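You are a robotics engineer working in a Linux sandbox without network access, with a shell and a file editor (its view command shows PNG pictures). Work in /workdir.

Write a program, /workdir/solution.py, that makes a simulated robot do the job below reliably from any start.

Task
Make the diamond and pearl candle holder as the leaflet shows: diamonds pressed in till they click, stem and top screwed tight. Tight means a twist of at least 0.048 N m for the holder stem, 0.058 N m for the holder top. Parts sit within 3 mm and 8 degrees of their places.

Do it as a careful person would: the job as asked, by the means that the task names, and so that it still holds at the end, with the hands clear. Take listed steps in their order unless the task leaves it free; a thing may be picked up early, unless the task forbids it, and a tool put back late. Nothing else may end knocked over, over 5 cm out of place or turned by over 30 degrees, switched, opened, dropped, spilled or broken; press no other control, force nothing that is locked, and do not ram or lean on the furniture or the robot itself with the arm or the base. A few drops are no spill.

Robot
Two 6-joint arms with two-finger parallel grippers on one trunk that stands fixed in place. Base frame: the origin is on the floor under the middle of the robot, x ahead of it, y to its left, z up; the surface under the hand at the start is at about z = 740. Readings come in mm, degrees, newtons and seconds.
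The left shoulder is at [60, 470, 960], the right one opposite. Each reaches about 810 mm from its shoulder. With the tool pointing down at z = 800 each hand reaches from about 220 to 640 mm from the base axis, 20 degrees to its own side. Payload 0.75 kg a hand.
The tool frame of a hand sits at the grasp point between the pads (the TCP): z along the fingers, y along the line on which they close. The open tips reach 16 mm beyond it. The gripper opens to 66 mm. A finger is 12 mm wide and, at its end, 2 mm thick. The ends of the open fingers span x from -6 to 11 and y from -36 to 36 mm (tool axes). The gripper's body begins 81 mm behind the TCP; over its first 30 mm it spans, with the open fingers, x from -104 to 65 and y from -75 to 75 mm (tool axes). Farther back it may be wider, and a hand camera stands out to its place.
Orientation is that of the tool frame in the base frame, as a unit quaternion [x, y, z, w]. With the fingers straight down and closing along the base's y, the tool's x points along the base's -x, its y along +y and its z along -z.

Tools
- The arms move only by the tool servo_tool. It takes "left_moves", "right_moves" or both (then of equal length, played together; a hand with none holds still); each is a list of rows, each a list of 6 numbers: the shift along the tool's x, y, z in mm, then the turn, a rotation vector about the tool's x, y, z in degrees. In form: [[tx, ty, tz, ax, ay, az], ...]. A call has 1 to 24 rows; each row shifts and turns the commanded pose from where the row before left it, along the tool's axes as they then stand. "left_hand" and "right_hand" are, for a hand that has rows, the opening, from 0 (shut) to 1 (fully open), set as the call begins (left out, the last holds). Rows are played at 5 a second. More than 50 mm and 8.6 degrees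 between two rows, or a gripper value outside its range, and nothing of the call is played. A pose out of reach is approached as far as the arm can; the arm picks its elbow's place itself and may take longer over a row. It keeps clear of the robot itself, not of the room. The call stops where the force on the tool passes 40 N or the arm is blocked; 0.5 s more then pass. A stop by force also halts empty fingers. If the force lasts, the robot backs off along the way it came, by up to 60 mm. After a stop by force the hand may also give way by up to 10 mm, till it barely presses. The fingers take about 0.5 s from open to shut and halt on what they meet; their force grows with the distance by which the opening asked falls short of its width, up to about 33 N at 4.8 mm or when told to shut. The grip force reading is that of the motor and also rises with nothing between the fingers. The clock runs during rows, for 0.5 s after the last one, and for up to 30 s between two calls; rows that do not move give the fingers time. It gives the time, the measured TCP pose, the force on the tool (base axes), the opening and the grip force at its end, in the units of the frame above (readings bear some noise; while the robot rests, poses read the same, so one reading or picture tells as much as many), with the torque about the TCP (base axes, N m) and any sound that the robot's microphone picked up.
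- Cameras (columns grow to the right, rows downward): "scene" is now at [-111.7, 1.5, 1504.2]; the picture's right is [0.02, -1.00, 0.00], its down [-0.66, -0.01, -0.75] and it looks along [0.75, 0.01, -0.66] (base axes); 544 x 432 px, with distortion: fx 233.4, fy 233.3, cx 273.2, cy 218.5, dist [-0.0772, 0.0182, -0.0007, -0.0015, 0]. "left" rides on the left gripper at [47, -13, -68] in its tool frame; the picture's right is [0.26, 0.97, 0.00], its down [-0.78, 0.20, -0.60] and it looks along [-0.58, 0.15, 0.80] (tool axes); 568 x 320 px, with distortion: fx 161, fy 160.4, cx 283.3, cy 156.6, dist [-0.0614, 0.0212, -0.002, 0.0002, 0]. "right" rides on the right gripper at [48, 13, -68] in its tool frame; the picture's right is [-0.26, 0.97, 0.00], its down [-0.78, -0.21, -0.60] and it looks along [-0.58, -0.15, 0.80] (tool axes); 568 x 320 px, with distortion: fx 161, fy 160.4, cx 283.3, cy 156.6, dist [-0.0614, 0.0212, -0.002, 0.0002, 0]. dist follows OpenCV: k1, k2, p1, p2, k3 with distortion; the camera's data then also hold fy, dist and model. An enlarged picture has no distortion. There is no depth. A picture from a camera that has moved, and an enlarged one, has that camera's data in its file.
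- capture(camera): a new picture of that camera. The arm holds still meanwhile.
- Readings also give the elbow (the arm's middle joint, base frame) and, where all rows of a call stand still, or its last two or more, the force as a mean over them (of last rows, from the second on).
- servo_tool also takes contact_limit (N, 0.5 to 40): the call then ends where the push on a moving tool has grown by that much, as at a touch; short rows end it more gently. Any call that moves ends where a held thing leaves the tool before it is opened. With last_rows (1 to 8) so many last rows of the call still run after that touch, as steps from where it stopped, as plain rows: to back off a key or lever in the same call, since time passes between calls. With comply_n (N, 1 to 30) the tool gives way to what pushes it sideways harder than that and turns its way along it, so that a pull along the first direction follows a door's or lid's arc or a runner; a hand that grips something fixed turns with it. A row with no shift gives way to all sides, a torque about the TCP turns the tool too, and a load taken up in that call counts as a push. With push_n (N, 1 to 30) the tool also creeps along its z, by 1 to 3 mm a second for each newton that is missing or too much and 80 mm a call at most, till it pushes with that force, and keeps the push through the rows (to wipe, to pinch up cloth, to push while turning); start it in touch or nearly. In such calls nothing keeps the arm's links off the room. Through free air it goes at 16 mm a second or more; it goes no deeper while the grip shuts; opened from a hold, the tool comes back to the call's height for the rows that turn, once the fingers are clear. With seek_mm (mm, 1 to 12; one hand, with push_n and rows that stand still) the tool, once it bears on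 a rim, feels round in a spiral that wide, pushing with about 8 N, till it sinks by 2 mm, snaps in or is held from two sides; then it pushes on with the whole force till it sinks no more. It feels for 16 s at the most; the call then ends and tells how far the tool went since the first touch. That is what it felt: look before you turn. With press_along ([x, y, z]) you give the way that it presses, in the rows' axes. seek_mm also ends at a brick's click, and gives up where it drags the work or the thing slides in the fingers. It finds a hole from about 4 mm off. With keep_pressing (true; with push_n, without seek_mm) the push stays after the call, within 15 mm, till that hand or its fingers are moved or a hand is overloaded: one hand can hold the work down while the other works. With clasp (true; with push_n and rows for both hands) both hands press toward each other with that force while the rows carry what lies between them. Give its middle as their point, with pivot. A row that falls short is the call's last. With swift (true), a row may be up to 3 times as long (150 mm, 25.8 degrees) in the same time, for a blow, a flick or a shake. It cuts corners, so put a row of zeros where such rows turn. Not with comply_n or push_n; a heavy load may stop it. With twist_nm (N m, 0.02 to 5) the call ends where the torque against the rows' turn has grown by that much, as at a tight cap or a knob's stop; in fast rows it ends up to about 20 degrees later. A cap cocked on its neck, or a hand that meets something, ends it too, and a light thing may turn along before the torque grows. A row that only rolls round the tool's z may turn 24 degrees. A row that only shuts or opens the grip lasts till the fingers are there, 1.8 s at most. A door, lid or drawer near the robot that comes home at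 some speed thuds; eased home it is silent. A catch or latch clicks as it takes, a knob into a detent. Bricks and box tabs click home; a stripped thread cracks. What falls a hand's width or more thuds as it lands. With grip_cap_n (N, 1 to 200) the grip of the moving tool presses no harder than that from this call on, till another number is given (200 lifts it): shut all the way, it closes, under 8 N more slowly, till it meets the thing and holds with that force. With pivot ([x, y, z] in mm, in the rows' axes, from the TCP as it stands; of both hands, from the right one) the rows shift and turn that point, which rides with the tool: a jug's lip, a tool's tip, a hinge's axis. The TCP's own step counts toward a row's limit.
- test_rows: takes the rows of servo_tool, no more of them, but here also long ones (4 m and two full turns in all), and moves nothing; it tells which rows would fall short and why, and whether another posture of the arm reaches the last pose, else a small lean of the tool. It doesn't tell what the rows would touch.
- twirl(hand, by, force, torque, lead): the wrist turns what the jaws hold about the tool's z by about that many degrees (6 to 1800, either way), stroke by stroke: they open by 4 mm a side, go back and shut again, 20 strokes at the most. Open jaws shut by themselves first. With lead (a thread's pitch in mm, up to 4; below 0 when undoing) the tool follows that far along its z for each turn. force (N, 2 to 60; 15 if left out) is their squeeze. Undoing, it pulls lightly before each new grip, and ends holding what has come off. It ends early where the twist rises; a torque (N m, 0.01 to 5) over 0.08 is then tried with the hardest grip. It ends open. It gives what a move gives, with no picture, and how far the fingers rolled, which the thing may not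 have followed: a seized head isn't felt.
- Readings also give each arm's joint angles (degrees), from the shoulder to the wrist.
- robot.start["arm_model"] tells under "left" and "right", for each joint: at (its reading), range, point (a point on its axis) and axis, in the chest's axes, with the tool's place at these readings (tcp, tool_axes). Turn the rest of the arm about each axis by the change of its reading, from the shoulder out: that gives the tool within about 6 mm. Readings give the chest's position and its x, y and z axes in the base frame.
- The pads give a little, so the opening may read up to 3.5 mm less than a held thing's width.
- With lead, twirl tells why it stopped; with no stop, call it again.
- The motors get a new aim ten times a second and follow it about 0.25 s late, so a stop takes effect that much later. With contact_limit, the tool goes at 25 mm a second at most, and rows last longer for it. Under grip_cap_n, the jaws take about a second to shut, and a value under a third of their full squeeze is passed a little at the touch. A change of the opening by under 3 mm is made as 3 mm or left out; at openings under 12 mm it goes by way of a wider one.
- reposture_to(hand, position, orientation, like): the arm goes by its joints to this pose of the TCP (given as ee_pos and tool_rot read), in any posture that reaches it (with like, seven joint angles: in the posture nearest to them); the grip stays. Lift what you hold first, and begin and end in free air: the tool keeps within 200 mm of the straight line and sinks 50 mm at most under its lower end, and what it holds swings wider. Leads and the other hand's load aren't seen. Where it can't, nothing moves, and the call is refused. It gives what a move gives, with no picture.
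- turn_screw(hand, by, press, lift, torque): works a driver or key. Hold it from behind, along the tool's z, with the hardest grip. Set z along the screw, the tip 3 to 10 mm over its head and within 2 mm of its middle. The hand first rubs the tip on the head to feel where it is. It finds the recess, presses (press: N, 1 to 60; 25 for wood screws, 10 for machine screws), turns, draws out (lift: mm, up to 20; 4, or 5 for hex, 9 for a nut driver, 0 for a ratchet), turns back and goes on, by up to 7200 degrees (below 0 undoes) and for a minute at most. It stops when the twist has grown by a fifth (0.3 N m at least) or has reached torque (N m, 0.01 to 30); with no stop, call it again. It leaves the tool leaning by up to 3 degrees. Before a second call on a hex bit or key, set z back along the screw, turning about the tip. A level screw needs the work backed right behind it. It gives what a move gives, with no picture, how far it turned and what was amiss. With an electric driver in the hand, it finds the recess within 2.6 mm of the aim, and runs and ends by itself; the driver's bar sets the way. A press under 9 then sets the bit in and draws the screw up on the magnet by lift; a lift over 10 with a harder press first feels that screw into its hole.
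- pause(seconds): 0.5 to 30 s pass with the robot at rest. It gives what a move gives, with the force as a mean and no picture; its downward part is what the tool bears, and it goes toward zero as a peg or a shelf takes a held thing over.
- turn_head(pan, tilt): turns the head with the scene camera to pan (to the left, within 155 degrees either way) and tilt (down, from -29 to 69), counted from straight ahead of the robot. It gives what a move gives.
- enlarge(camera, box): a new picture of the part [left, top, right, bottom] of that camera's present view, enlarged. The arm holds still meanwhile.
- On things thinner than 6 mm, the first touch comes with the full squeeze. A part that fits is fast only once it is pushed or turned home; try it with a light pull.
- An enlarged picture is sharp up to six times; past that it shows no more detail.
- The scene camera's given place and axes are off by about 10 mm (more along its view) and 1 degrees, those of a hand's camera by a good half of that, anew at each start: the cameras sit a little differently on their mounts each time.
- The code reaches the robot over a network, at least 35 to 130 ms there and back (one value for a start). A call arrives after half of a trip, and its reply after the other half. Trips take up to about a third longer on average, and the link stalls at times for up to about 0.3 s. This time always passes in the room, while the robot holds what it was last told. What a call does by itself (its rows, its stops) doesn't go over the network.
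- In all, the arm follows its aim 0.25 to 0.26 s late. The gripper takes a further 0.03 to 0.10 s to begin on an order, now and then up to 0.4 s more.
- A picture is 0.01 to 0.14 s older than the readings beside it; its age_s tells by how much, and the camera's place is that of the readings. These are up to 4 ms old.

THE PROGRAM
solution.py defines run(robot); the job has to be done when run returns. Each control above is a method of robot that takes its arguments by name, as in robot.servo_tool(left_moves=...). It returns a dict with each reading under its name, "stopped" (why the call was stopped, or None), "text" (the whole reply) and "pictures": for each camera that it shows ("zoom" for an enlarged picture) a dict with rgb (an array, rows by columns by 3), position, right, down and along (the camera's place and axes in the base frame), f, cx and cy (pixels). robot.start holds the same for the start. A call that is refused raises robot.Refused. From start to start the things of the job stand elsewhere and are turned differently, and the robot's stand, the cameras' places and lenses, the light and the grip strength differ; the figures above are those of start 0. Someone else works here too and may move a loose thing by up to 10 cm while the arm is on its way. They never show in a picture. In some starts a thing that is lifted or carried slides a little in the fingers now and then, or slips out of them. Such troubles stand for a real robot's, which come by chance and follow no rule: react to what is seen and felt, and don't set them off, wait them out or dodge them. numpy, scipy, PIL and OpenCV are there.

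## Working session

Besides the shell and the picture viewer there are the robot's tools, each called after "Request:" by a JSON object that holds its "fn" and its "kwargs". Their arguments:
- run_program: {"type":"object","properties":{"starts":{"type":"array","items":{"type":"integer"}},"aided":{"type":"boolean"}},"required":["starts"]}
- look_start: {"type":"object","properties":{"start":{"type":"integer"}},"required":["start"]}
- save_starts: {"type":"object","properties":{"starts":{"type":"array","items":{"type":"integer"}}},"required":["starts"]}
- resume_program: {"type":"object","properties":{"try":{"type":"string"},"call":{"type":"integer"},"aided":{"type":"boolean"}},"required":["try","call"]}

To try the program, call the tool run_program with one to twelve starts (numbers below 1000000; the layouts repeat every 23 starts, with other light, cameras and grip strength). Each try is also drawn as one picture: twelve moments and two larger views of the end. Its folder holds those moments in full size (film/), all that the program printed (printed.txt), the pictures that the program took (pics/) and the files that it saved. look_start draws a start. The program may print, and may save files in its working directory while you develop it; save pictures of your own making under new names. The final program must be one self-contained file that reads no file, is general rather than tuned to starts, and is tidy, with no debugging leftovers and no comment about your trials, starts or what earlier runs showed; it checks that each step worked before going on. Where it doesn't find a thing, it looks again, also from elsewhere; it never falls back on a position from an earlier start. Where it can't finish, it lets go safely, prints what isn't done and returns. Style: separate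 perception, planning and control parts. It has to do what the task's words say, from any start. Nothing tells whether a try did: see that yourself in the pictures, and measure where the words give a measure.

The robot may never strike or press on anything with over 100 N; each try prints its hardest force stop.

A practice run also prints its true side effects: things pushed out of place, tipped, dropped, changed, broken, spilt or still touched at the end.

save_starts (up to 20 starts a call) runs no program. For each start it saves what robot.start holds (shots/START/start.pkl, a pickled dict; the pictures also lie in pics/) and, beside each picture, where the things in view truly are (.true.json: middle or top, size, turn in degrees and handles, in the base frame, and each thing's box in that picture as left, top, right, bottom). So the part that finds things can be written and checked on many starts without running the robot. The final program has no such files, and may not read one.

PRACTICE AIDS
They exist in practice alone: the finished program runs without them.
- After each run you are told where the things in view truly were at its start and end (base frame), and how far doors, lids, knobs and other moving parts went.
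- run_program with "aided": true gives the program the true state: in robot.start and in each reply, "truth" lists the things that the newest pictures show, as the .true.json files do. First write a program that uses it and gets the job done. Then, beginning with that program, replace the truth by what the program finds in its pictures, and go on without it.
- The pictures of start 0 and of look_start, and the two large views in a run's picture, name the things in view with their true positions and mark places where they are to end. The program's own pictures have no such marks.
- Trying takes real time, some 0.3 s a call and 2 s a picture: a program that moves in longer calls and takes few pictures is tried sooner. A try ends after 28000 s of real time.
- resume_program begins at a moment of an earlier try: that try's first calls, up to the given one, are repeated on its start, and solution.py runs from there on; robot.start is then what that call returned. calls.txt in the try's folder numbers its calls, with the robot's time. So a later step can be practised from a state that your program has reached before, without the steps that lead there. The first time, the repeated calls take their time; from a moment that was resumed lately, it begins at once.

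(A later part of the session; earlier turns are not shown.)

```bash
cd /workdir; cat src/60_rig* src/70_handling*
```

```text
# ======================================================================================
# Control: getting about and looking
# ======================================================================================


class Trouble(Exception):
    """A step did not go as planned and may be tried afresh."""


def check(reply, doing):
    if reply["stopped"]:
        raise Trouble(f"{doing}: {reply['stopped']}")


class Rig:
    """Both arms and all cameras, with what is known about them and about the table."""

    def __init__(self, robot):
        self.robot, self.link, self.calibration = robot, Link(robot), Calibration(robot.start)
        self.arms = [Arm(self.link, side, self.calibration) for side in SIDES]
        self.scene = Scene({}, [ROBOT_PLATE])

    def arms_for(self, point):
        return sorted(self.arms, key=lambda arm: np.linalg.norm(point - arm.kinematics.shoulder))

    def go(self, arm, q, gap=None, solids=None):
        """Takes an arm to a posture, keeping the hand and what it holds away from things."""
        if q is None:
            raise Trouble(f"a pose is out of the {arm.side} arm's reach")
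        narrows = gap is not None and gap < arm.gap
        spheres = hand_spheres(arm.side, round(gap if narrows else arm.gap))
        spheres = spheres if arm.held is None else np.vstack([spheres, arm.held.spheres()])
        route = plan_route(arm.kinematics, arm.joints, q, spheres, solids or self.scene.solids())
        check(arm.follow(route, gap if narrows else None), f"moving the {arm.side} arm")
        if gap is not None and abs(gap - arm.gap) > 2:
            arm.set_gap(gap, 2)

    def swing(self, arm, q):
        """Takes an arm to a posture the direct way."""
        if q is None:
            raise Trouble(f"a pose is out of the {arm.side} arm's reach")
        check(arm.follow(joint_path(arm.kinematics, [arm.joints, q])), f"turning the {arm.side} wrist")

    def park(self, arm, solids=None):
        q = posture(arm.kinematics, pose(DOWNWARD, (290, 470 * arm.sign, 990)))
        if effort(q, arm.joints) > 8:
            self.go(arm, q, None if arm.held else OPENING, solids)

    def use(self, arm):
        """Gets the other arm out of this one's way."""
        for other in self.arms:
            if other is not arm:
                self.park(other)
        return arm

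    def overview(self):
        """A picture of the whole table."""
        for arm in self.arms:
            self.park(arm)
        whole = self.calibration.place(View(self.robot.capture(camera="scene")["pictures"]["scene"], "scene"))
        replies = [self.robot.enlarge(camera="scene", box=zoom_box(whole, tile)) for tile in TILES]
        return overhead(whole, [self.calibration.place(View(r["pictures"]["zoom"], "scene")) for r in replies])

    def survey(self):
        """Finds the stands, the foot and the loose parts anew."""
        scene, view = self.scene, self.overview()
        trace_view(view)
        for stand, fit in find_stands(view).items():
            place = view.on_plane(view.project(fit.T[:3, 3]), TABLE)
            if np.linalg.norm(place - scene.stands[stand][:3, 3]) > 6:
                trace("STAND MOVED", stand.name, place - scene.stands[stand][:3, 3])
                scene.stands[stand] = flattened(pose(fit.T[:3, :3], place))
        search = Search(view, scene)
        known = scene.foot and measure_holder(view, scene.foot.T, scene.fittings(), span=8, turn=9)
        found = search.best(FOOT)[1]
        found = found and measure_holder(view, found.T, scene.fittings(), span=8, turn=180 if scene.mounted else 30)
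        trace("holder", *[fit and (round(fit.support, 2), fit.T[:3, 3]) for fit in (known, found)])
        if found and (not known or found.support > known.support + 0.08):
            scene.foot, scene.displaced = Part(FOOT, flattened(found.T)), True
        elif known:
            scene.foot.T = flattened(known.T)
        else:
            raise Trouble("the foot is not in sight")
        scene.loose = search.loose_parts([arm.held.kind for arm in self.arms if arm.held])
        scene.pegs = search.pegs()

    def face(self, arm, points, slope, distance=110.0, avoid=(), screens=()):
        """Aims the hand's camera at some points, at that angle from the vertical, and returns the direction."""
        way = plan_view(arm, points, slope, distance, avoid, screens, self.scene.solids())
        if way is None:
            raise Trouble(f"the {arm.side} hand cannot get a close view")
        self.go(arm, way[0], None if arm.held else OPENING)
        return way[1]

    def look_at(self, arm, part):
        """Two close views of a part, from above and from the side."""
        views, directions, points = [], [], part.outline(20)
        for slope in (10, 40):
            directions.append(self.face(arm, points, slope, 100, directions, self.scene.solids([part], 0)))
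            views.append(arm.zoom(points))
        return views

    def calibrate(self):
        """Finds the errors of all cameras and joints from pictures of the fingers and the two stands."""
        self.link.call("turn_head", pan=0, tilt=48)
        view, scene = self.overview(), self.scene
        scene.walls = [ROBOT_PLATE, *filter(None, [find_leaflet(view)])]
        fits = find_stands(view)
        if len(fits) < len(STANDS):
            raise Trouble("a stand is not in sight")
        seen = {stand: inverse(view.T) @ fit.T for stand, fit in fits.items()}
        marks = {stand: self.calibration.add_landmark(fit.T) for stand, fit in fits.items()}
        for stand, mark in marks.items():
            self.calibration.add(view, mark, fit_shape([view], stand.shape, view.T @ seen[stand], LOOSE, (2, 1.5)))
        stem = rod(85, 0, 100).moved(self.calibration.landmark(marks[DIAMOND_STAND]))
        solids = scene.walls + [Solid(pose(position=(620, 0, TABLE)), (340, 700, 68)), stem]
        for arm in self.arms:
            self.sight_fingers(arm, view, solids)
            nearest = min(STANDS, key=lambda stand: np.linalg.norm(fits[stand].T[:3, 3] - arm.kinematics.shoulder))
            self.sight_stand(arm, nearest, marks[nearest], solids)
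            self.park(arm, solids)
        scene.stands = {stand: self.calibration.landmark(mark) for stand, mark in marks.items()}
        trace("residuals", [round(float(np.linalg.norm(self.calibration.residual(s))), 1) for s in self.calibration.sightings])

    def sight_fingers(self, arm, table, solids):
        """Looks at the hand's own fingertips where bare table lies behind them."""
        def upper_part(view, points):
            return transform(inverse(view.hand), points)[:, 2] < -15

        tips, eye = box((-8, 3, 14), (-50, -40, -28, 28, 40, 50), (-10, 5, 22)), self.calibration.mount(arm.side)[:3, 3]
        light = cv2.erode(np.minimum(table.gray / np.median(table.gray), 1), disc(12))

        def darkness(T):
            camera, rays = transform(T, eye), (tips - eye) @ T[:3, :3].T
            return -sample(light, table.project(camera + rays * (TABLE - camera[2]) / rays[:, 2:])[None]).mean()

        poses = [pose(rotation(Z * yaw) @ DOWNWARD, (x, y * arm.sign, 862))
                 for x in (300, 350, 400) for y in range(150, 500, 60) for yaw in range(0, 360, 30)]
        fits = []
        for T in sorted(poses, key=darkness):
            q = posture(arm.kinematics, T)
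            if q is None or clearance(hand_spheres(arm.side, OPENING), T, solids) < 20:
                continue
            self.go(arm, q, OPENING, solids)
            view = arm.zoom(transform(arm.pose, box((0,), (-52, 52), (-15, 30))))
            shape = Shape(finger_ends(view.gap), contrast=1, spacing=0.6)
            fit = locate(view, shape, view.hand, self.calibration.doubt(view, None), 0.5, upper_part)
            fit = fit_shape([view], shape, fit.T, LOOSE, (0.6, 0.5), upper_part)
            trace("fingers", arm.side, round(fit.support, 2), fit.count, difference(fit.T, view.hand))
            fits.append((fit.support * (np.linalg.norm(difference(fit.T, view.hand)[:3]) < 4.5), fit, view))
            if fits[-1][0] > 0.78 or len(fits) == 4:
                break
        support, fit, view = max(fits, key=lambda entry: entry[0], default=(0, None, None))
        if support < 0.55:
            raise Trouble(f"the {arm.side} hand's fingers were not made out")
        self.calibration.add(view, None, fit)

    def sight_stand(self, arm, stand, mark, solids, wanted=7):
        """Looks at a stand from postures that differ as much as they can."""
        options = [q for distance in (280, 200) for q, direction in viewpoints(
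            arm, self.calibration.landmark(mark)[:3, 3], distance, solids, lambda q, _: effort(q, arm.read_joints),
            22.0, SIGHT_LINES[:1]) if direction[2] < -0.6]
        tried, good = [], 0
        while options and good < wanted and len(tried) < 2 * wanted:
            tried.append(max(options, key=lambda q: min((effort(q, other) for other in tried), default=0)))
            self.go(arm, tried[-1], OPENING, solids)
            T = self.calibration.landmark(mark)
            view = arm.zoom(transform(T, stand.shape.solids[0] * (1.2 if good else 1.6)))
            fit = locate(view, stand.shape, T, self.calibration.doubt(view, mark), 1.5)
            fit = fit_shape([view], stand.shape, fit.T, LOOSE, (2, 1.5))
            trace("stand", arm.side, round(fit.support, 2), fit.count, difference(fit.T, T))
            if fit.support > 0.62 and fit.count > 80:
                self.calibration.add(view, mark, fit)
                good += 1
        if good < 4:
            raise Trouble(f"the {arm.side} hand's camera did not make out the {stand.name}")


# ======================================================================================
# Control: taking, putting down and mounting
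# ======================================================================================


class Worker:
    """Handles the parts, and checks after each move that it did what it was meant to."""

    def __init__(self, rig):
        self.rig, self.link, self.scene = rig, rig.link, rig.scene
        self.probing = 0.0  # the direction in which to try next when a part bears on a rim

    def inspect(self, part):
        """Measures a roughly placed part from close by; tells whether it is there."""
        arm = self.rig.use(self.rig.arms_for(part.position)[0])
        for _ in range(2):
            views = self.rig.look_at(arm, part)
            fit = measure_part(views, part, self.scene)
            trace_fit("inspect " + part.kind.name, fit, part, views)
            part.T = fit.T if fit.support > SURE / 2 else part.T
            if not SURE / 2 < fit.support < 0.9 * CLEAR:
                break
        if fit.support < SURE:
            return False
        if part.kind in (WHITE_PEARL, PINK_PEARL):
            part.kind = PINK_PEARL if is_pink(views[0], part) else WHITE_PEARL
        return True

    def inspect_holder(self, arm, slope):
        """Measures the holder from close by, at that angle from the vertical."""
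        self.rig.face(self.rig.use(arm), np.vstack([part.outline() for part in self.scene.holder()]), slope, 80)
        self.measure_holder(arm, 12, 180 if self.scene.displaced else 15)

    def measure_holder(self, arm, span=7.0, turn=0.0):
        """Looks where the holder stands now; it may have moved and turned by so much."""
        scene = self.scene
        view = arm.zoom(np.vstack([part.outline(span) for part in scene.holder()]))
        held = [arm.held.moved(view.hand)] if arm.held else []
        fit = measure_holder(view, scene.foot.T, scene.fittings(), held, span, turn)
        trace_fit("  holder", fit, scene.foot, [view])
        if fit.support < 0.8 * SURE:
            raise Trouble("the holder is no longer where it was")
        scene.foot.T, scene.displaced = fit.T, False

    def examine(self, arm, T):
        """Looks how the part lies between the fingers, on the way to the tool pose T."""
        self.rig.go(self.rig.use(arm), plan_showing(arm, T, self.scene))
        held = arm.held
        view = arm.zoom(transform(arm.pose, held.outline(8)))
        fit = measure_held(view, held)
        trace_fit("  held", fit, held, [view], view.hand)
        if not arm.holds() or fit.support < 0.7 * SURE:
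            raise Trouble(f"the {held.kind.name} is not seen between the fingers")
        arm.held = upright_in_hand(Part(held.kind, fit.T))

    def reach(self, arm, T, doing, back=Z, tolerance=3.5):
        """Comes straight onto a pose; goes back if something is in the way."""
        start = arm.pose
        reply = arm.aim(T, FINGERTIPS, 2.0, unit(back), 3)
        miss = arm.miss(T, FINGERTIPS)
        trace("  reach", doing, miss, reply["stopped"])
        if reply["stopped"] or np.linalg.norm(miss) > tolerance:
            arm.move(start)
            raise Trouble(f"{doing}: {reply['stopped'] or 'something is in the way'}")

    def shut(self, arm, squeeze, least, most):
        """Closes the fingers and tells whether they hold something of about the expected width."""
        arm.set_gap(0, 5 if squeeze > 40 else 8, grip_cap_n=squeeze)
        trace("  shut", arm.gap)
        return least - 3.5 < arm.gap < most + 3.5

    def grip(self, arm, grasp, T):
        """Comes onto the tool pose T and shuts the fingers there."""
        kind = grasp.held.kind
        self.reach(arm, T, f"reaching for the {kind.name}", grasp.back)
        if not self.shut(arm, kind.squeeze, kind.width, max(kind.width, grasp.gap - 6) if kind.ball else kind.width):
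            arm.set_gap(grasp.gap, 3)
            arm.move(shifted(arm.pose, grasp.back))
            raise Trouble(f"the fingers missed the {kind.name}")

    def let_go(self, arm, kind, rise):
        arm.set_gap(release_gap(kind, arm.gap), 3)
        arm.held = None
        arm.rise(rise)

    def approach(self, arm, grasp):
        self.rig.go(self.rig.use(arm), posture(arm.kinematics, shifted(grasp.tool, grasp.back), BARELY), grasp.gap)

    def pick(self, arm, part, grasp):
        """Takes a part after a last look at it, and lifts it."""
        self.approach(arm, grasp)
        view = arm.zoom(part.outline(7))
        fit = confirm_part(view, part)
        trace_fit("  confirm", fit, part, [view])
        if fit.support < 0.7 * SURE:
            raise Trouble(f"the {part.kind.name} is no longer where it was")
        shift = fit.T[:3, 3] - part.position
        part.T = shifted(part.T, shift)
        self.grip(arm, grasp, shifted(grasp.tool, shift))
        arm.held = settled(upright_in_hand(part.moved(inverse(arm.pose))))
        self.scene.loose = [other for other in self.scene.loose if other is not part]
        check(arm.move(shifted(arm.pose, grasp.back), 6.0), f"lifting the {part.kind.name}")

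    def tow(self):
        """Slides the foot, which is too heavy for the fingers to lift, to where both hands reach it."""
        foot, arms = self.scene.foot, self.rig.arms_for(self.scene.foot.position)
        self.inspect_holder(arms[0], 20)
        for arm in arms:
            places = plan_slide(arm, self.scene)
            cost, grasp = plan_tow(arm, places, self.scene)
            trace("tow", arm.side, cost, places[::6])
            if grasp is not None:
                break
        else:
            raise Trouble("there is no way to take hold of the foot")
        planned = foot.T
        self.approach(arm, grasp)
        self.measure_holder(arm)
        self.grip(arm, grasp, foot.T @ inverse(planned) @ grasp.tool)
        start = arm.pose
        reply = arm.follow(arm.solve(sliding_poses(arm, start, foot.position, places)))
        trace("  towed", reply["stopped"], arm.gap, reply[arm.side + "_force"])
        foot.T = flattened(arm.pose @ inverse(start) @ foot.T)
        arm.ease()
        self.let_go(arm, grasp.held.kind, 35)
        check(reply, "sliding the foot")
        self.measure_holder(arm, 15, 27)

    def set_down(self, arm):
        """Leaves the held part on the table, as near to upright as the hand can put it, and returns it."""
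        kind, spots, solids = arm.held.kind, free_spots(arm, self.scene), self.scene.solids()
        T = plan_rest(arm, arm.held, spots, solids)[1]
        T = plan_release(arm, spots, solids) if T is None else T
        if T is None:
            raise Trouble(f"there is no way to put the {kind.name} down")
        self.rig.go(self.rig.use(arm), posture(arm.kinematics, shifted(T, Z * 35), BARELY))
        self.reach(arm, T, f"putting the {kind.name} down", tolerance=6.0)
        part = arm.held.moved(arm.pose)
        self.let_go(arm, kind, 35)
        self.scene.loose.append(part)
        return part

    def insert(self, arm, seat, T):
        """Lowers the held part onto its seat and lets it go there."""
        kind, travel = seat.kind, seat.entry - seat.proud
        self.rig.go(self.rig.use(arm), posture(arm.kinematics, shifted(T, Z * (travel + HOVER)), BARELY))
        self.measure_holder(arm)
        T = upright_over(T, arm.held, self.scene.place(seat) + Z * seat.proud)
        self.link.heard = ""
        if kind in THREADS:  # it sinks in so little that the rim's height has to be felt first
            rim = self.enter(arm, shifted(T, 6.5 * unit(T[:3, 1] * [1, 1, 0])), travel)
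            T = shifted(T, -Z * np.clip(rim, -3, 2))
            arm.rise(9)
        for attempt in range(5):
            self.probing += 137.5
            goal = shifted(T, heading(self.probing) * 1.5 * (attempt > 0))
            if self.enter(arm, goal, travel) > min(0.55 * travel, 3.5):
                break
            arm.rise(9)
        else:
            arm.rise(HOVER)
            raise Trouble(f"the {kind.name} does not go into its place")
        if kind is DIAMOND:
            self.click(arm, arm.held.position)
        elif kind in THREADS:
            arm.press(5, arm.held.position, 3)
        else:
            arm.move(goal, 5.0)
        trace_truth("  down", arm, goal)
        arm.ease()
        self.scene.mounted[seat] = seat.proud if kind in THREADS else 0.0
        self.let_go(arm, kind, travel + HOVER)

    def enter(self, arm, T, travel):
        """Takes the held part the first millimetres of its way to T; tells how far it got past the rim."""
        held = arm.held
        end = held.position - held.axis * held.kind.height(0)
        check(arm.aim(shifted(T, Z * (travel + 2.5)), end, 0.8), f"bringing the {held.kind.name} to its place")
        trace_truth("  over", arm, shifted(T, Z * (travel + 2.5)), end)
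        reply = arm.move(shifted(T, Z * (travel - min(travel + 1, 6.5))), 4.6)
        trace_truth("  in", arm, shifted(T, Z * travel), end)
        if held.kind is DIAMOND and 1.0 < travel - arm.miss(T, end)[2] < 4.5:
            reply = arm.press(8, held.position, 3)
            trace_truth("  funnel", arm, shifted(T, Z * travel), end)
        return -math.inf if reply["stopped"] else travel - arm.miss(T, end)[2]

    def click(self, arm, point):
        """Leans on a diamond with a point of the tool, harder and harder, until it clicks."""
        start = arm.pose
        for more, rows in ((15, 5), (6, 3), (6, 3), (6, 3)):
            if "snap" in self.link.heard or arm.miss(start, point)[2] < -5:
                break
            reply = arm.press(more, point, rows, 3)
            trace("  press", more, reply[arm.side + "_force"], arm.miss(start, point), self.link.heard)
            if reply["stopped"]:
                break

    def press_home(self, arm, seat):
        """Presses on a diamond that stands in its socket with the fingers' ends."""
        _, T = plan_press(arm, self.scene.place(seat) + Z * CROWN, self.scene.solids())
        if T is None:
            raise Trouble("a diamond is out of reach")
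        self.rig.go(arm, posture(arm.kinematics, shifted(T, Z * 22), BARELY), STRADDLE)
        self.measure_holder(arm)
        T[:3, 3] = self.scene.place(seat) + Z * CROWN - T[:3, :3] @ FINGERTIPS
        self.reach(arm, T, "reaching for a diamond")
        self.click(arm, FINGERTIPS)
        arm.rise(25)
        if "snap" not in self.link.heard:
            raise Trouble("a diamond has not clicked")

    def height_on_holder(self, arm, seat):
        """Looks from the side how far a part stands above its seat; None if it is not there."""
        self.inspect_holder(arm, 50)
        parts = self.scene.holder()
        expected = parts.pop(1 + list(self.scene.mounted).index(seat))
        view = arm.zoom(expected.outline(8))
        fit = confirm_part(view, expected, parts, (0.6, 0.6, 3.0))
        trace_fit("  sits", fit, expected, [view])
        return fit.T[2, 3] - self.scene.place(seat)[2] if fit.support > 0.7 * SURE else None

    def screw(self, arm, seat):
        """Turns a part that stands on its thread, stroke by stroke, until it has run home, and tightens it."""
        kind, thread, proud, stops = seat.kind, THREADS[seat.kind], self.scene.mounted, 0
        clear = kind.height(180) - thread.grip[2] + TIP + 12

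        def grip_pose(above=0.0):
            return wound_back(arm, self.scene.place(seat) + Z * (max(proud[seat], 0) + above), thread.grip)

        self.rig.go(arm, posture(arm.kinematics, grip_pose(clear), BARELY), thread.gap)
        try:
            for _ in range(9):
                slipping = kind is STEM and proud[seat] < -0.7
                home = stops > 1 or stops and proud[seat] < 0.5 or slipping
                self.measure_holder(arm)
                self.reach(arm, grip_pose(), f"reaching for the {kind.name}", tolerance=4.0)
                if not self.shut(arm, thread.squeeze, kind.width, kind.width):
                    raise Trouble(f"the fingers missed the {kind.name}")
                if home:
                    tight = self.twist(arm, seat, 45, 2.5, thread.tight) or kind is STEM
                    if tight:
                        self.twist(arm, seat, thread.extra, 2.5, 3 * thread.tight)
                        return
                    stops = 0
                else:
                    stops = stops + 1 if self.twist(arm, seat, STROKE, 7.5, SEATED) else 0
                arm.set_gap(thread.gap, 3)
                check(arm.rise(14), f"leaving the {kind.name}")
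                self.rig.swing(arm, posture(arm.kinematics, grip_pose(14), BARELY))
            raise Trouble(f"the {kind.name} does not get tight")
        finally:
            arm.set_gap(thread.gap, 3)
            arm.rise(clear)

    def twist(self, arm, seat, angle, step, torque):
        """One stroke with a gripped part; tells whether that torque has stopped it."""
        thread = THREADS[seat.kind]
        arm.press(thread.push, thread.grip, 2, 1)
        reply, stroke = arm.turn_about(thread.grip, angle, step, twist_nm=torque)
        self.scene.mounted[seat] -= PITCH * stroke / 360
        trace_turn(f"  stroke {stroke:.0f} {self.scene.mounted[seat]:.2f}", arm, reply)
        arm.ease()
        self.scene.foot.T[:2, 3] = transform(arm.pose, thread.grip)[:2]
        return "torque" in (reply["stopped"] or "")
```

```bash
cd /workdir; cat src/90_job*; cat dev/devlib.py dev/devrun.py dev/cases.py dev/f.sh
```

```text
# ======================================================================================
# The job
# ======================================================================================

ATTEMPTS = 10


class Job:
    """Works through the leaflet's steps, and starts a step afresh when something goes wrong in it."""

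    def __init__(self, robot):
        self.robot, self.rig = robot, Rig(robot)
        self.worker, self.scene = Worker(self.rig), self.rig.scene
        self.pending = None  # the seat of a part that has been put in but is not yet checked and fast
        self.steps = [None] + [seat.kind for seat in SEATS]

    def run(self):
        while self.steps:
            trace_step(self)
            for attempt in range(ATTEMPTS):
                try:
                    self.rig.calibrate() if self.steps[0] is None else self.mount(self.steps[0])
                    break
                except (Trouble, self.robot.Refused) as trouble:
                    print("Trying again:", trouble)
                    trace("TROUBLE", trouble)
                    self.clear_hands(keep=attempt % 2 == 0)
            else:
                print("Not done:", ", ".join(kind.name for kind in self.steps if kind))
                break
            del self.steps[0]
        self.clear_hands()

    def clear_hands(self, keep=False):
        """Gets both hands out of the way, and empty unless they are to keep what they hold."""
        for arm in self.rig.arms:
            self.rig.link.known.clear()
            try:
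                if not arm.holds():
                    arm.held = None
                elif not keep:
                    self.worker.set_down(arm)
                self.rig.park(arm)
            except (Trouble, self.robot.Refused) as trouble:
                print("While clearing the hands:", trouble)
                trace("TROUBLE 2", trouble)

    def mount(self, kind):
        """One step of the leaflet."""
        self.rig.survey()
        if not workable(self.scene.foot.position, self.rig.arms[0].kinematics.shoulder):
            self.clear_hands()
            self.worker.tow()
        elif self.scene.displaced:
            self.worker.inspect_holder(min(self.rig.arms, key=Arm.holds), 20)
        if self.pending is None:
            self.pending = self.put_in(kind)
        seat, arm = self.pending, self.rig.use(self.arm_for(self.pending))
        if kind is not DIAMOND or "snap" not in self.rig.link.heard:
            self.check_place(arm, seat)
        if kind is DIAMOND and "snap" not in self.rig.link.heard:
            self.worker.press_home(arm, seat)
        if kind in THREADS:
            self.worker.screw(arm, seat)
            self.scene.mounted[seat] = 0.0
            if self.check_place(arm, seat) > 2.0:
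                raise Trouble(f"the {kind.name} is not fully screwed down")
        self.pending = None

    def check_place(self, arm, seat):
        """Makes sure that a part is on its seat and returns how far it stands above it."""
        mounted, height = self.scene.mounted, self.worker.height_on_holder(arm, seat)
        if height is None or not -4 < height < 4 + seat.proud * (seat.kind in THREADS):
            del mounted[seat]
            self.pending = None
            raise Trouble(f"the {seat.kind.name} is not in its place")
        if seat.kind in THREADS and height > mounted[seat] + 2.0:
            mounted[seat] = seat.proud
        return height

    def arm_for(self, seat):
        """Of the arms that reach a seat well, the one that is nearer to it now."""
        place = self.scene.place(seat)
        return min(self.rig.arms, key=lambda arm: np.linalg.norm(arm.pose[:3, 3] - place)
                   + 30 * max(np.linalg.norm((place - arm.kinematics.shoulder)[:2]) - 570, 0))

    def take(self, part, planners=(plan_grasp, plan_any_grasp)):
        """Picks up a part with the arm that does so best, and returns that arm; None if neither can."""
        for plan in planners[:None if part.kind.ball else 1]:
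            for arm in self.rig.arms_for(part.position):
                cost, grasp = plan(arm, part, self.scene)
                trace("grasp", plan.__name__, arm.side, round(cost, 1), grasp and np.r_[angle_between(grasp.tool[:3, 2], -Z), angle_between(grasp.held.axis, -Z), grasp.held.position, grasp.gap].round())
                if grasp is not None:
                    self.worker.pick(arm, part, grasp)
                    return arm
        return None

    def fetch(self, kind):
        """Picks up the nearest loose part of some kind that can be had and returns the arm that holds it."""
        awkward, candidates = [], sorted(self.scene.loose, key=lambda part: part.position[0])
        for part in candidates:
            if part.kind is not kind:
                continue
            if not self.worker.inspect(part):
                self.scene.loose.remove(part)
                self.scene.dismissed.append(part)
            elif part.kind is kind:
                if arm := self.take(part, (plan_grasp,)):
                    return arm
                awkward.append(part)
        for part in awkward:
            if arm := self.take(part):
                return arm
        if not any(part.kind is kind for part in candidates):
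            self.scene.dismissed.clear()
        raise Trouble(f"no {kind.name} is to be had")

    def way_in(self, arm):
        """The seat and tool pose for the part in a hand; None if it has to be taken differently first."""
        seats = self.scene.free_seats(arm.held.kind)[:None if arm.held.kind is DIAMOND else 1]
        return plan_mount(arm, arm.held, seats, self.scene)[1] if mountable(arm.held) else None

    def put_in(self, kind):
        """Brings a part to its seat, turning it upright on the table first if need be, and returns the seat."""
        arm = next(filter(Arm.holds, self.rig.arms), None) or self.fetch(kind)
        for _ in range(5):
            way = self.way_in(arm)
            self.worker.examine(arm, arm.pose if way is None else way[1])
            if way := self.way_in(arm):
                self.worker.insert(arm, *way)
                return way[0]
            part = self.worker.set_down(arm)
            arm = self.worker.inspect(part) and self.take(part)
            if not arm:
                break
        raise Trouble(f"the {kind.name} could not be turned upright")


def run(robot):
    Job(robot).run()
import pickle as _pickle, time as _time
np.set_printoptions(precision=2,suppress=True,linewidth=200)
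DOWN=np.diag([-1.,1,-1])
def ori(yaw=0,pitch=0,roll=0): return rotation([0,0,yaw])@DOWN@rotation([0,pitch,0])@rotation([roll,0,0])
_out=None
def P(*a):
    global _out
    if _out is None: _out=open('o.txt','w')
    print(*a,file=_out,flush=True)
def trace(*a): P(*a)
def _strip(r):
    r=dict(r); r['pictures']={k:{a:b for a,b in p.items() if a!='rgb'} for k,p in (r.get('pictures') or {}).items()}; return r
class Logged:
    def __init__(s,robot):
        s._r=robot; s.start=robot.start; s.Refused=robot.Refused; s._f=open('log.pks','wb'); s.n=0; s.last=robot.start; s.truth=robot.start.get('truth'); s.time=0
        _pickle.dump(('start',{},_strip(robot.start)),s._f)
    def __getattr__(s,name):
        def call(**kw):
            s.n+=1
            try: r=getattr(s._r,name)(**kw)
            except s.Refused as e:
                _pickle.dump((name,kw,str(e)),s._f); s._f.flush(); raise
            _pickle.dump((name,kw,_strip(r)),s._f); s._f.flush(); s.last=r; s.time=r.get('time',s.time)
            if r.get('truth') is not None: s.truth=r['truth']
            return r
        return call


# ---------------- development wrapper
import os as _os, io as _io, traceback as _tb
_R=None; _n=[0]; _t0=_time.process_time(); _w0=_time.time()
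def P(*a):
    global _out
    if _out is None: _out=open('o.txt','w')
    print('[%d]'%(_R.n+_R.base) if _R else '',*a,file=_out,flush=True)
_NAMES={'holder foot':'holder foot','white pearl':'large white pearl','pink pearl':'large pink pearl','pearl band':'pearl band','candle':'votive candle','diamond':'large diamond','holder stem':'holder stem','holder top':'holder top'}
_OFF={'holder foot':-9,'diamond':3.6,'candle':-7.6}
def _truth(part,T):
    c=T[:3,3]-T[:3,2]*_OFF.get(part.kind.name,0); o=[t for t in _R.fresh or [] if t['name']==_NAMES[part.kind.name]]
    if not o: return ''
    t=min(o,key=lambda t:np.linalg.norm(np.array(t['centre'])-c))
    return 'err %s truetilt %s'%((c-np.array(t['centre'])).round(1),t['tilt'])+(' yawerr %.0f'%wrap(azimuth_of(T[:3,0])-t['yaw'],60) if part.kind is FOOT else '')
def _draw(name,views,shape,T,T0=None):
    ims=[]
    for v in views:
        im=cv2.resize(v.rgb[...,::-1],None,fx=1,fy=1)
        for U,c in((T0,(0,0,255)),(T,(0,255,0))):
            if U is None: continue
            for u in visible_contour(v,shape,U).pixels[::2]: cv2.circle(im,tuple(np.rint(u*16).astype(int)),10,c,-1,cv2.LINE_AA,4)
        ims.append(im)
    _os.makedirs('fits',exist_ok=True); cv2.imwrite('fits/%04d_%s.jpg'%(_R.n+_R.base,name.split()[0]),np.hstack(ims))
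def trace_fit(name,fit,part,views,frame=np.eye(4)):
    T=frame@fit.T
    P(name,'sup %.2f n %d'%(fit.support,fit.count),'at',T[:3,3].round(1),'tilt %.0f'%angle_between(T[:3,2],Z),'moved',(fit.T[:3,3]-part.position).round(1),'%.0f deg'%angle_between(fit.T[:3,2],part.axis),_truth(part,T))
    _draw(name,views,part.kind.shape,T)
    _os.makedirs('cases',exist_ok=True)
    _dump((name,fit,Part(part.kind,part.T.copy()),views,_J.scene,_R.fresh,[a.held for a in _J.rig.arms]),'cases/%04d_%s.pkl'%(_R.n+_R.base,name.split()[0]),True)
def trace_view(v):
    _os.makedirs('fits',exist_ok=True); cv2.imwrite('fits/%04d_map.jpg'%(_R.n+_R.base),v.rgb[...,::-1])
    _os.makedirs('cases',exist_ok=True); _dump((v,_J.scene,_R.whole),'cases/%04d_map.pkl'%(_R.n+_R.base),True)
def trace_truth(name,arm,T,point=(0,0,0)):
    P(name,'miss',arm.miss(T,point).round(1),'F',_R.readings[arm.side+'_force'],'gap',arm.gap,_R.readings['stopped'] or '')
def trace_turn(name,arm,reply):
    extra=''
    if _R.truth is not None:
        _R.capture(camera='scene'); t={u['name']:u for u in _R.fresh}; f=t.get('holder foot')
        extra=' '.join('%s %s yaw %.0f t%s'%(k[7:],t[k]['centre'],wrap(t[k]['yaw']-(f['yaw'] if f and k!='holder foot' else 0)),t[k]['tilt']) for k in('holder foot','holder stem','holder top') if k in t and t[k]['centre'][0]<430)
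    P(name,arm.pose[:3,3].round(1),'F',reply[arm.side+'_force'],'Mz',reply[arm.side+'_wrist_torque'][2],'gap',arm.gap,(reply['stopped'] or '')[:60],extra)
def _singletons():
    d={('g',k):v for k,v in globals().items() if isinstance(v,(type,Kind,Stand))and getattr(v,'__module__',None)==Kind.__module__}
    d.update({('seat',i):s for i,s in enumerate(SEATS)}); d['robot']=_R; return d
class _Pk(_pickle.Pickler):
    def persistent_id(s,o): return s.ids.get(id(o))
    def reducer_override(s,o):
        if isinstance(o,View):
            st={k:v for k,v in o.__dict__.items() if k not in('gray','gradient','grain','sharpness')}
            st['rgb']=None if not s.rgb else ('png',cv2.imencode('.png',o.rgb)[1].tobytes()); return (object.__new__,(View,),st)
        return NotImplemented
class _Un(_pickle.Unpickler):
    def persistent_load(s,k): return _singletons()[k]
def _dump(o,f,rgb=False):
    with open(f,'wb') as h: p=_Pk(h); p.ids={id(v):k for k,v in _singletons().items()}; p.rgb=rgb; p.dump(o)
def trace_step(job):
    k=len(job.steps); P('=== STEP',14-k,job.steps[0] and job.steps[0].name,'t %.0f cpu %.0f wall %.0f'%(_R.time,_time.process_time()-_t0,_time.time()-_w0))
    _dump((job,_R.n+_R.base,_R.readings),'step%02d.pkl'%(14-k))
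class Logged2(Logged):
    base=0; fresh=None; whole=None
    def __getattr__(s,name):
        call=Logged.__getattr__(s,name)
        def f(**kw):
            r=call(**kw)
            if name in('capture','enlarge'): s.fresh=r.get('truth')
            else: s.readings=r
            if name=='capture': s.whole=r.get('truth')
            return r
        return f
_run=run
def run(robot):
    global _R,_J
    _R=Logged2(robot); _R.readings=robot.start
    if RESUME and robot.start.get('time',1)>0:
        _J,_R.base,_=_Un(open('/workdir/runs/'+RESUME,'rb')).load()
    else: _J=Job(_R)
    try: _J.run()
    except Exception: P(_tb.format_exc()); raise
    P('END t %.0f cpu %.0f wall %.0f'%(_R.time,_time.process_time()-_t0,_time.time()-_w0),'left',len(_J.steps))
exec(open('/workdir/dev/lib.py').read())
import __main__
def _singletons():
    d={('g',k):v for k,v in globals().items() if isinstance(v,(type,Kind,Stand))}
    d.update({('seat',i):s for i,s in enumerate(SEATS)}); d['robot']=None; return d
class _Un(pickle.Unpickler):
    def persistent_load(s,k): return _singletons().get(k)
    def find_class(s,m,n): return globals()[n] if n in globals() and not m.startswith(('numpy','builtins','copyreg')) else super().find_class(m,n)
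def fix(v):
    if isinstance(v.rgb,tuple): v.rgb=cv2.imdecode(np.frombuffer(v.rgb[1],np.uint8),1)
    return v
def case(f):
    c=_Un(open(f,'rb')).load()
    for v in ([c[0]] if isinstance(c[0],View) else c[3]): fix(v)
    return c
def cases(pattern):
    for f in sorted(glob.glob('/workdir/runs/'+pattern)): yield f.split('runs/')[1].replace('/cases/',' ').replace('_start',' s')[:-4],case(f)
NAMES={'holder foot':'holder foot','white pearl':'large white pearl','pink pearl':'large pink pearl','pearl band':'pearl band','candle':'votive candle','diamond':'large diamond','holder stem':'holder stem','holder top':'holder top'}
OFFS={'holder foot':-9,'diamond':3.6,'candle':-7.6}
def err(kind,T,truth):
    c=T[:3,3]-T[:3,2]*OFFS.get(kind.name,0); o=[t for t in truth or [] if t['name']==NAMES[kind.name]]
    if not o: return np.full(4,np.nan)
    t=min(o,key=lambda t:np.linalg.norm(np.array(t['centre'])-c)); tilt=angle_between(T[:3,2],Z); d=tilt-t['tilt']
    if kind.two_ended: d=min(d,180-tilt-t['tilt'],key=abs)
    return np.r_[c-t['centre'],wrap(azimuth_of(T[:3,0])-t['yaw'],60) if kind is FOOT else d]
def crop(v,c,r,items=(),size=260):
    p=v.project(np.array(c,float)); k=v.scale(np.array(c,float))*r*2/size
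    M=np.array([[k,0,p[0]-k*size/2],[0,k,p[1]-k*size/2]]); im=cv2.warpAffine(v.rgb[...,::-1],M,(size,size),flags=cv2.INTER_CUBIC|cv2.WARP_INVERSE_MAP)
    for px,col in items:
        for u in (px-M[:,2])/k: cv2.circle(im,tuple(np.rint(u*16).astype(int)),12,col,-1,cv2.LINE_AA,4)
    return im
f () 
{ 
    awk -F'[][]' -v a=$2 -v b=$3 '$2>=a && $2<=b' runs/$1/o.txt | grep -v "found\|\] holder" | cut -c1-${4:-190}
}
```

```bash
cd /workdir; cat dev/t30.py dev/t31.py dev/lib.py | head -120; ls runs/035_start0/cases | tr '\n' ' '
```

```text
exec(open('/workdir/dev/cases.py').read())
for n,(name,fit,part,views,scene,truth,helds) in cases(sys.argv[1]+'/cases/*_inspect.pkl'):
    t=time.time(); f=measure_part(views,part,scene)
    print(n[4:],name[8:],'old %.2f'%fit.support,err(part.kind,fit.T,truth).round(1),'new %.2f'%f.support,err(part.kind,f.T,truth).round(1),'prior',err(part.kind,part.T,truth).round(0),'%.1fs'%(time.time()-t))
exec(open('/workdir/dev/cases.py').read())
ims=[]
for f in sys.argv[1:]:
    name,fit,part,views,scene,truth,helds=case(glob.glob('/workdir/runs/'+f)[0])
    g=measure_part(views,part,scene); row=[]
    for v in views:
        im=v.rgb[...,::-1].copy()
        for u in visible_contour(v,part.kind.shape,g.T).pixels[::3]: cv2.circle(im,tuple(np.rint(u*16).astype(int)),10,(0,255,0),-1,cv2.LINE_AA,4)
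        row.append(im)
    ims.append(np.hstack(row))
cv2.imwrite('/tmp/o.png',np.vstack(ims))
# offline access to the sources
import glob,json,pickle,sys,os,time
exec(''.join(open(f).read() for f in sorted(glob.glob('/workdir/src/*.py'))),globals())
np.set_printoptions(precision=2,suppress=True,linewidth=200)
def trace(*a): pass
def picture(png):
    d=json.load(open(png[:-4]+'.json')); d['rgb']=cv2.imread(png)[...,::-1].copy(); return d
def old_views(run,h):
    L=pickle.load(open(f'/workdir/runs/{run}/log.pkl','rb')); out=[]; last={}
    fs=sorted(glob.glob(f'/workdir/runs/{run}/pics/*.png')); fs=[f for f in fs if '/000_' not in f]; i=0
    for n,kw,r,c in L:
        if 'left_ee_pos' in r: last=r
        if n in('capture','enlarge'):
            f=fs[i]; i+=1
            if kw['camera']==h: out.append(View(picture(f),h,np.array(last[h+'_ee_pos']),np.array(last[h+'_joint angles'])[Kinematics.JOINTS],last[h+'_finger_gap']))
    st=dict(L[0][2]); st['pictures']={k:picture(f'/workdir/runs/{run}/pics/000_{k}.png') for k in('left','right','scene')}
    return st,out
def draw(view,items,scale=1):
    im=cv2.resize(view.rgb[...,::-1],None,fx=scale,fy=scale,interpolation=cv2.INTER_CUBIC)
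    for px,c in items:
        for u in px:
            if np.all(np.abs(u)<1e4): cv2.circle(im,tuple(np.rint(((u+.5)*scale-.5)*16).astype(int)),10,c,-1,cv2.LINE_AA,4)
    return im
def sheet(ims,cols,out='/tmp/t.png',labels=None):
    h=max(i.shape[0] for i in ims); w=max(i.shape[1] for i in ims); S=np.zeros((h*-(-len(ims)//cols),w*cols,3),np.uint8)
    for k,i in enumerate(ims):
        y,x=k//cols*h,k%cols*w; S[y:y+i.shape[0],x:x+i.shape[1]]=i
        if labels: cv2.putText(S,str(labels[k]),(x+2,y+12),0,.42,(0,255,255),1,cv2.LINE_AA)
    cv2.imwrite(out,S)
def load_log(run):
    out=[]; f=open(f'/workdir/runs/{run}/log.pks','rb')
    while 1:
        try: out.append(pickle.load(f))
        except EOFError: return out
def full_log(run):
    L=load_log(run); fs=[f for f in sorted(glob.glob(f'/workdir/runs/{run}/pics/*.png'),key=lambda f:int(os.path.basename(f).split('_')[0])) if '/000_' not in f]; k=0
    for i,(n,kw,r) in enumerate(L):
        if isinstance(r,str): continue
        for c,p in r['pictures'].items():
            if i==0: p['file']=f'/workdir/runs/{run}/pics/000_{c}.png'
            elif k<len(fs): p['file']=fs[k]; k+=1
    return L
def with_rgb(r):
    r=dict(r); r['pictures']={k:dict(p,rgb=cv2.imread(p['file'])[...,::-1].copy()) for k,p in r['pictures'].items()}; return r
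def run_views(run):
    L=full_log(run); st=with_rgb(L[0][2]); last=st; out=[]
    for i,(n,kw,r) in enumerate(L):
        if isinstance(r,str): continue
        if 'left_ee_pos' in r: last=r
        if n in('capture','enlarge'):
            h=kw['camera']; p=list(with_rgb(r)['pictures'].values())[0]
            v=View(p,h) if h=='scene' else View(p,h,np.array(last[h+'_ee_pos']),np.array(last[h+'_joint angles'])[Kinematics.JOINTS],last[h+'_finger_gap'])
            v.i=i; v.zoomed=n=='enlarge'; v.truth=r.get('truth'); v.file=p['file']; out.append(v)
    return st,out
from scipy.optimize import least_squares
DS=Shape([box((-84.65,84.65),(-79.65,79.65),(0,15))],contrast=1,spacing=4); PS=Shape([box((-99.6,99.6),(-99.6,99.6),(0,12))],contrast=1,spacing=4)
def calibrated(run):
    st,vs=run_views(run); C=Calibration(st); tr=[v for v in vs if v.camera=='scene'][0].truth+st['truth']; mk={}
    for h,n,S in(('left','diamond stand',DS),('right','pearl stand',PS)):
        t=[t for t in tr if t['name']==n][0]; m=mk[h]=C.add_landmark(flat_pose(*t['centre'][:2],t['yaw']+90),(.3,.3,.3))
        for v in vs:
            if v.camera==h and not v.zoomed:
                C.place(v); D=C.doubt(v,m); T=C.landmark(m); sd=np.sqrt(np.trace(D[3:,3:]))
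                f=fit_shape([v],S,T,D*9,[r for r in(40,25,15,8,4) if r<5*sd]+[3,2,1.5]); f=fit_shape([v],S,f.T,(5,5,5,20,20,20),(2,1.5))
                if f.support>.45 and f.count>50: C.add(v,m,f)
    for v in vs: C.place(v)
    return C,vs,tr,mk
def score(v,S,T,hidden=None):
    c=visible_contour(v,S,T,hidden)
    return np.log1p(edge_strength(v,c.pixels[None],c.normals[None],c.contrast[None])/2).sum(),len(c)
def tune(make,p,items,doubt,rounds=3,span=1.,reaches=(1.5,1,.6,.5),hidden=None,fixed=()):
    # items: [views,T]
    p=dict(p)
    for it in range(rounds):
        S=make(**p)
        for i in items: f=fit_shape(i[0],S,i[1],doubt,reaches,hidden); i[1]=f.T; i[2:]=[f.support]
        for k in p:
            if k in fixed: continue
            g=np.linspace(-span,span,11); sc=[]
            for d in g:
                S=make(**{**p,k:p[k]+d}); a=np.sum([score(v,S,i[1],hidden) for i in items for v in i[0]],0); sc.append(a[0]/a[1])
            p[k]=round(p[k]+g[np.argmax(sc)],2)
        span*=.55; print(p,round(max(sc),3),'support',np.mean([i[2] for i in items]).round(2),flush=True)
    return p
def state_views(run,pkl):
    # views of a run, placed with the calibration saved in a state file
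    d=pickle.load(open('/workdir/runs/'+pkl,'rb')); L=load_log(run)
    st=dict(L[0][2]); st['arm_model']=d['model']; st['pictures']={k:dict(p,rgb=np.zeros((432,544,3) if k=='scene' else (320,568,3),np.uint8)) for k,p in d['pics'].items()}
    C=Calibration(st); C.mounts=d['mounts']
    for k,v in d['cal'].items():
        if k in C.unknowns: C.unknowns[k].value=v
    fs=[f for f in sorted(glob.glob(f'/workdir/runs/{run}/pics/*.png'),key=lambda f:int(os.path.basename(f).split('_')[0]))]
    n=sum(1 for a,kw,r in L[1:] if not isinstance(r,str) and r['pictures']); fs=fs[-n:]; out=[]; last=st; k=0
    for i,(a,kw,r) in enumerate(L):
        if isinstance(r,str) or i==0: continue
        if 'left_ee_pos' in r: last=r
        if r['pictures']:
            f=fs[k]; k+=1; h=kw['camera']; p=dict(list(r['pictures'].values())[0],rgb=cv2.imread(f)[...,::-1].copy())
            v=View(p,h) if h=='scene' else View(p,h,np.array(last[h+'_ee_pos']),np.array(last[h+'_joint angles'])[Kinematics.JOINTS],last[h+'_finger_gap'])
            v.i=i; v.zoomed=a=='enlarge'; v.truth=r.get('truth'); v.file=f; v.n=int(os.path.basename(f).split('_')[0]); out.append(C.place(v))
    return C,out
0065_map.pkl 0068_holder.pkl 0070_holder.pkl 0079_holder.pkl 0086_inspect.pkl 0088_confirm.pkl 0094_held.pkl 0104_inspect.pkl 0108_inspect.pkl 0110_confirm.pkl 0116_held.pkl 0126_inspect.pkl 0128_confirm.pkl 0134_held.pkl 0136_holder.pkl 0149_holder.pkl 0150_sits.pkl 0153_holder.pkl 0172_map.pkl 0174_holder.pkl 0175_sits.pkl 0186_map.pkl 0190_inspect.pkl 0192_confirm.pkl 0198_held.pkl 0208_inspect.pkl 0210_confirm.pkl 0216_held.pkl 0218_holder.pkl 0232_holder.pkl 0233_sits.pkl 0235_holder.pkl 0250_map.pkl 0255_inspect.pkl 0257_confirm.pkl 0263_held.pkl 0273_inspect.pkl 0275_confirm.pkl 0281_held.pkl 0283_holder.pkl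 0292_holder.pkl 0293_sits.pkl 0295_holder.pkl 0312_map.pkl 0316_inspect.pkl 0319_confirm.pkl 0327_held.pkl 0329_holder.pkl 0339_holder.pkl 0340_sits.pkl 0342_holder.pkl 0358_map.pkl 0362_inspect.pkl 0365_confirm.pkl 0371_held.pkl 0381_inspect.pkl 0383_confirm.pkl 0390_held.pkl 0392_holder.pkl 0400_holder.pkl 0401_sits.pkl 0403_holder.pkl 0419_map.pkl 0423_inspect.pkl 0427_inspect.pkl 0429_confirm.pkl 0435_held.pkl 0445_inspect.pkl 0447_confirm.pkl 0453_held.pkl 0455_holder.pkl 0469_holder.pkl 0470_sits.pkl 0472_holder.pkl 0489_map.pkl 0493_inspect.pkl 0496_confirm.pkl 0502_held.pkl 0504_holder.pkl 0536_holder.pkl 0537_sits.pkl 0539_holder.pkl 0556_map.pkl 0560_inspect.pkl 0562_confirm.pkl 0568_held.pkl 0570_holder.pkl 0579_holder.pkl 0580_sits.pkl 0582_holder.pkl 0595_holder.pkl 0608_holder.pkl 0620_holder.pkl 0631_holder.pkl 0647_holder.pkl 0648_sits.pkl 0658_map.pkl 0663_inspect.pkl 0665_confirm.pkl 0671_held.pkl 0673_holder.pkl 0686_holder.pkl 0687_sits.pkl 0697_map.pkl 0701_inspect.pkl 0703_confirm.pkl 0709_held.pkl 0711_holder.pkl 0720_holder.pkl 0721_sits.pkl 0731_map.pkl 0735_inspect.pkl 0737_confirm.pkl 0743_held.pkl 0745_holder.pkl 0756_holder.pkl 0757_sits.pkl 0767_map.pkl 0771_inspect.pkl 0774_confirm.pkl 0780_held.pkl 0782_holder.pkl 0795_holder.pkl 0796_sits.pkl 0798_holder.pkl 0811_holder.pkl 0824_holder.pkl 0837_holder.pkl 0848_holder.pkl 0864_holder.pkl 0865_sits.pkl 0876_map.pkl 0880_inspect.pkl 0882_confirm.pkl 0888_held.pkl 0890_holder.pkl 0902_holder.pkl 0903_sits.pkl 0914_map.pkl 0923_map.pkl 0932_map.pkl 0941_map.pkl 0950_map.pkl 0959_map.pkl 0968_map.pkl 0977_map.pkl 0986_map.pkl 
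```

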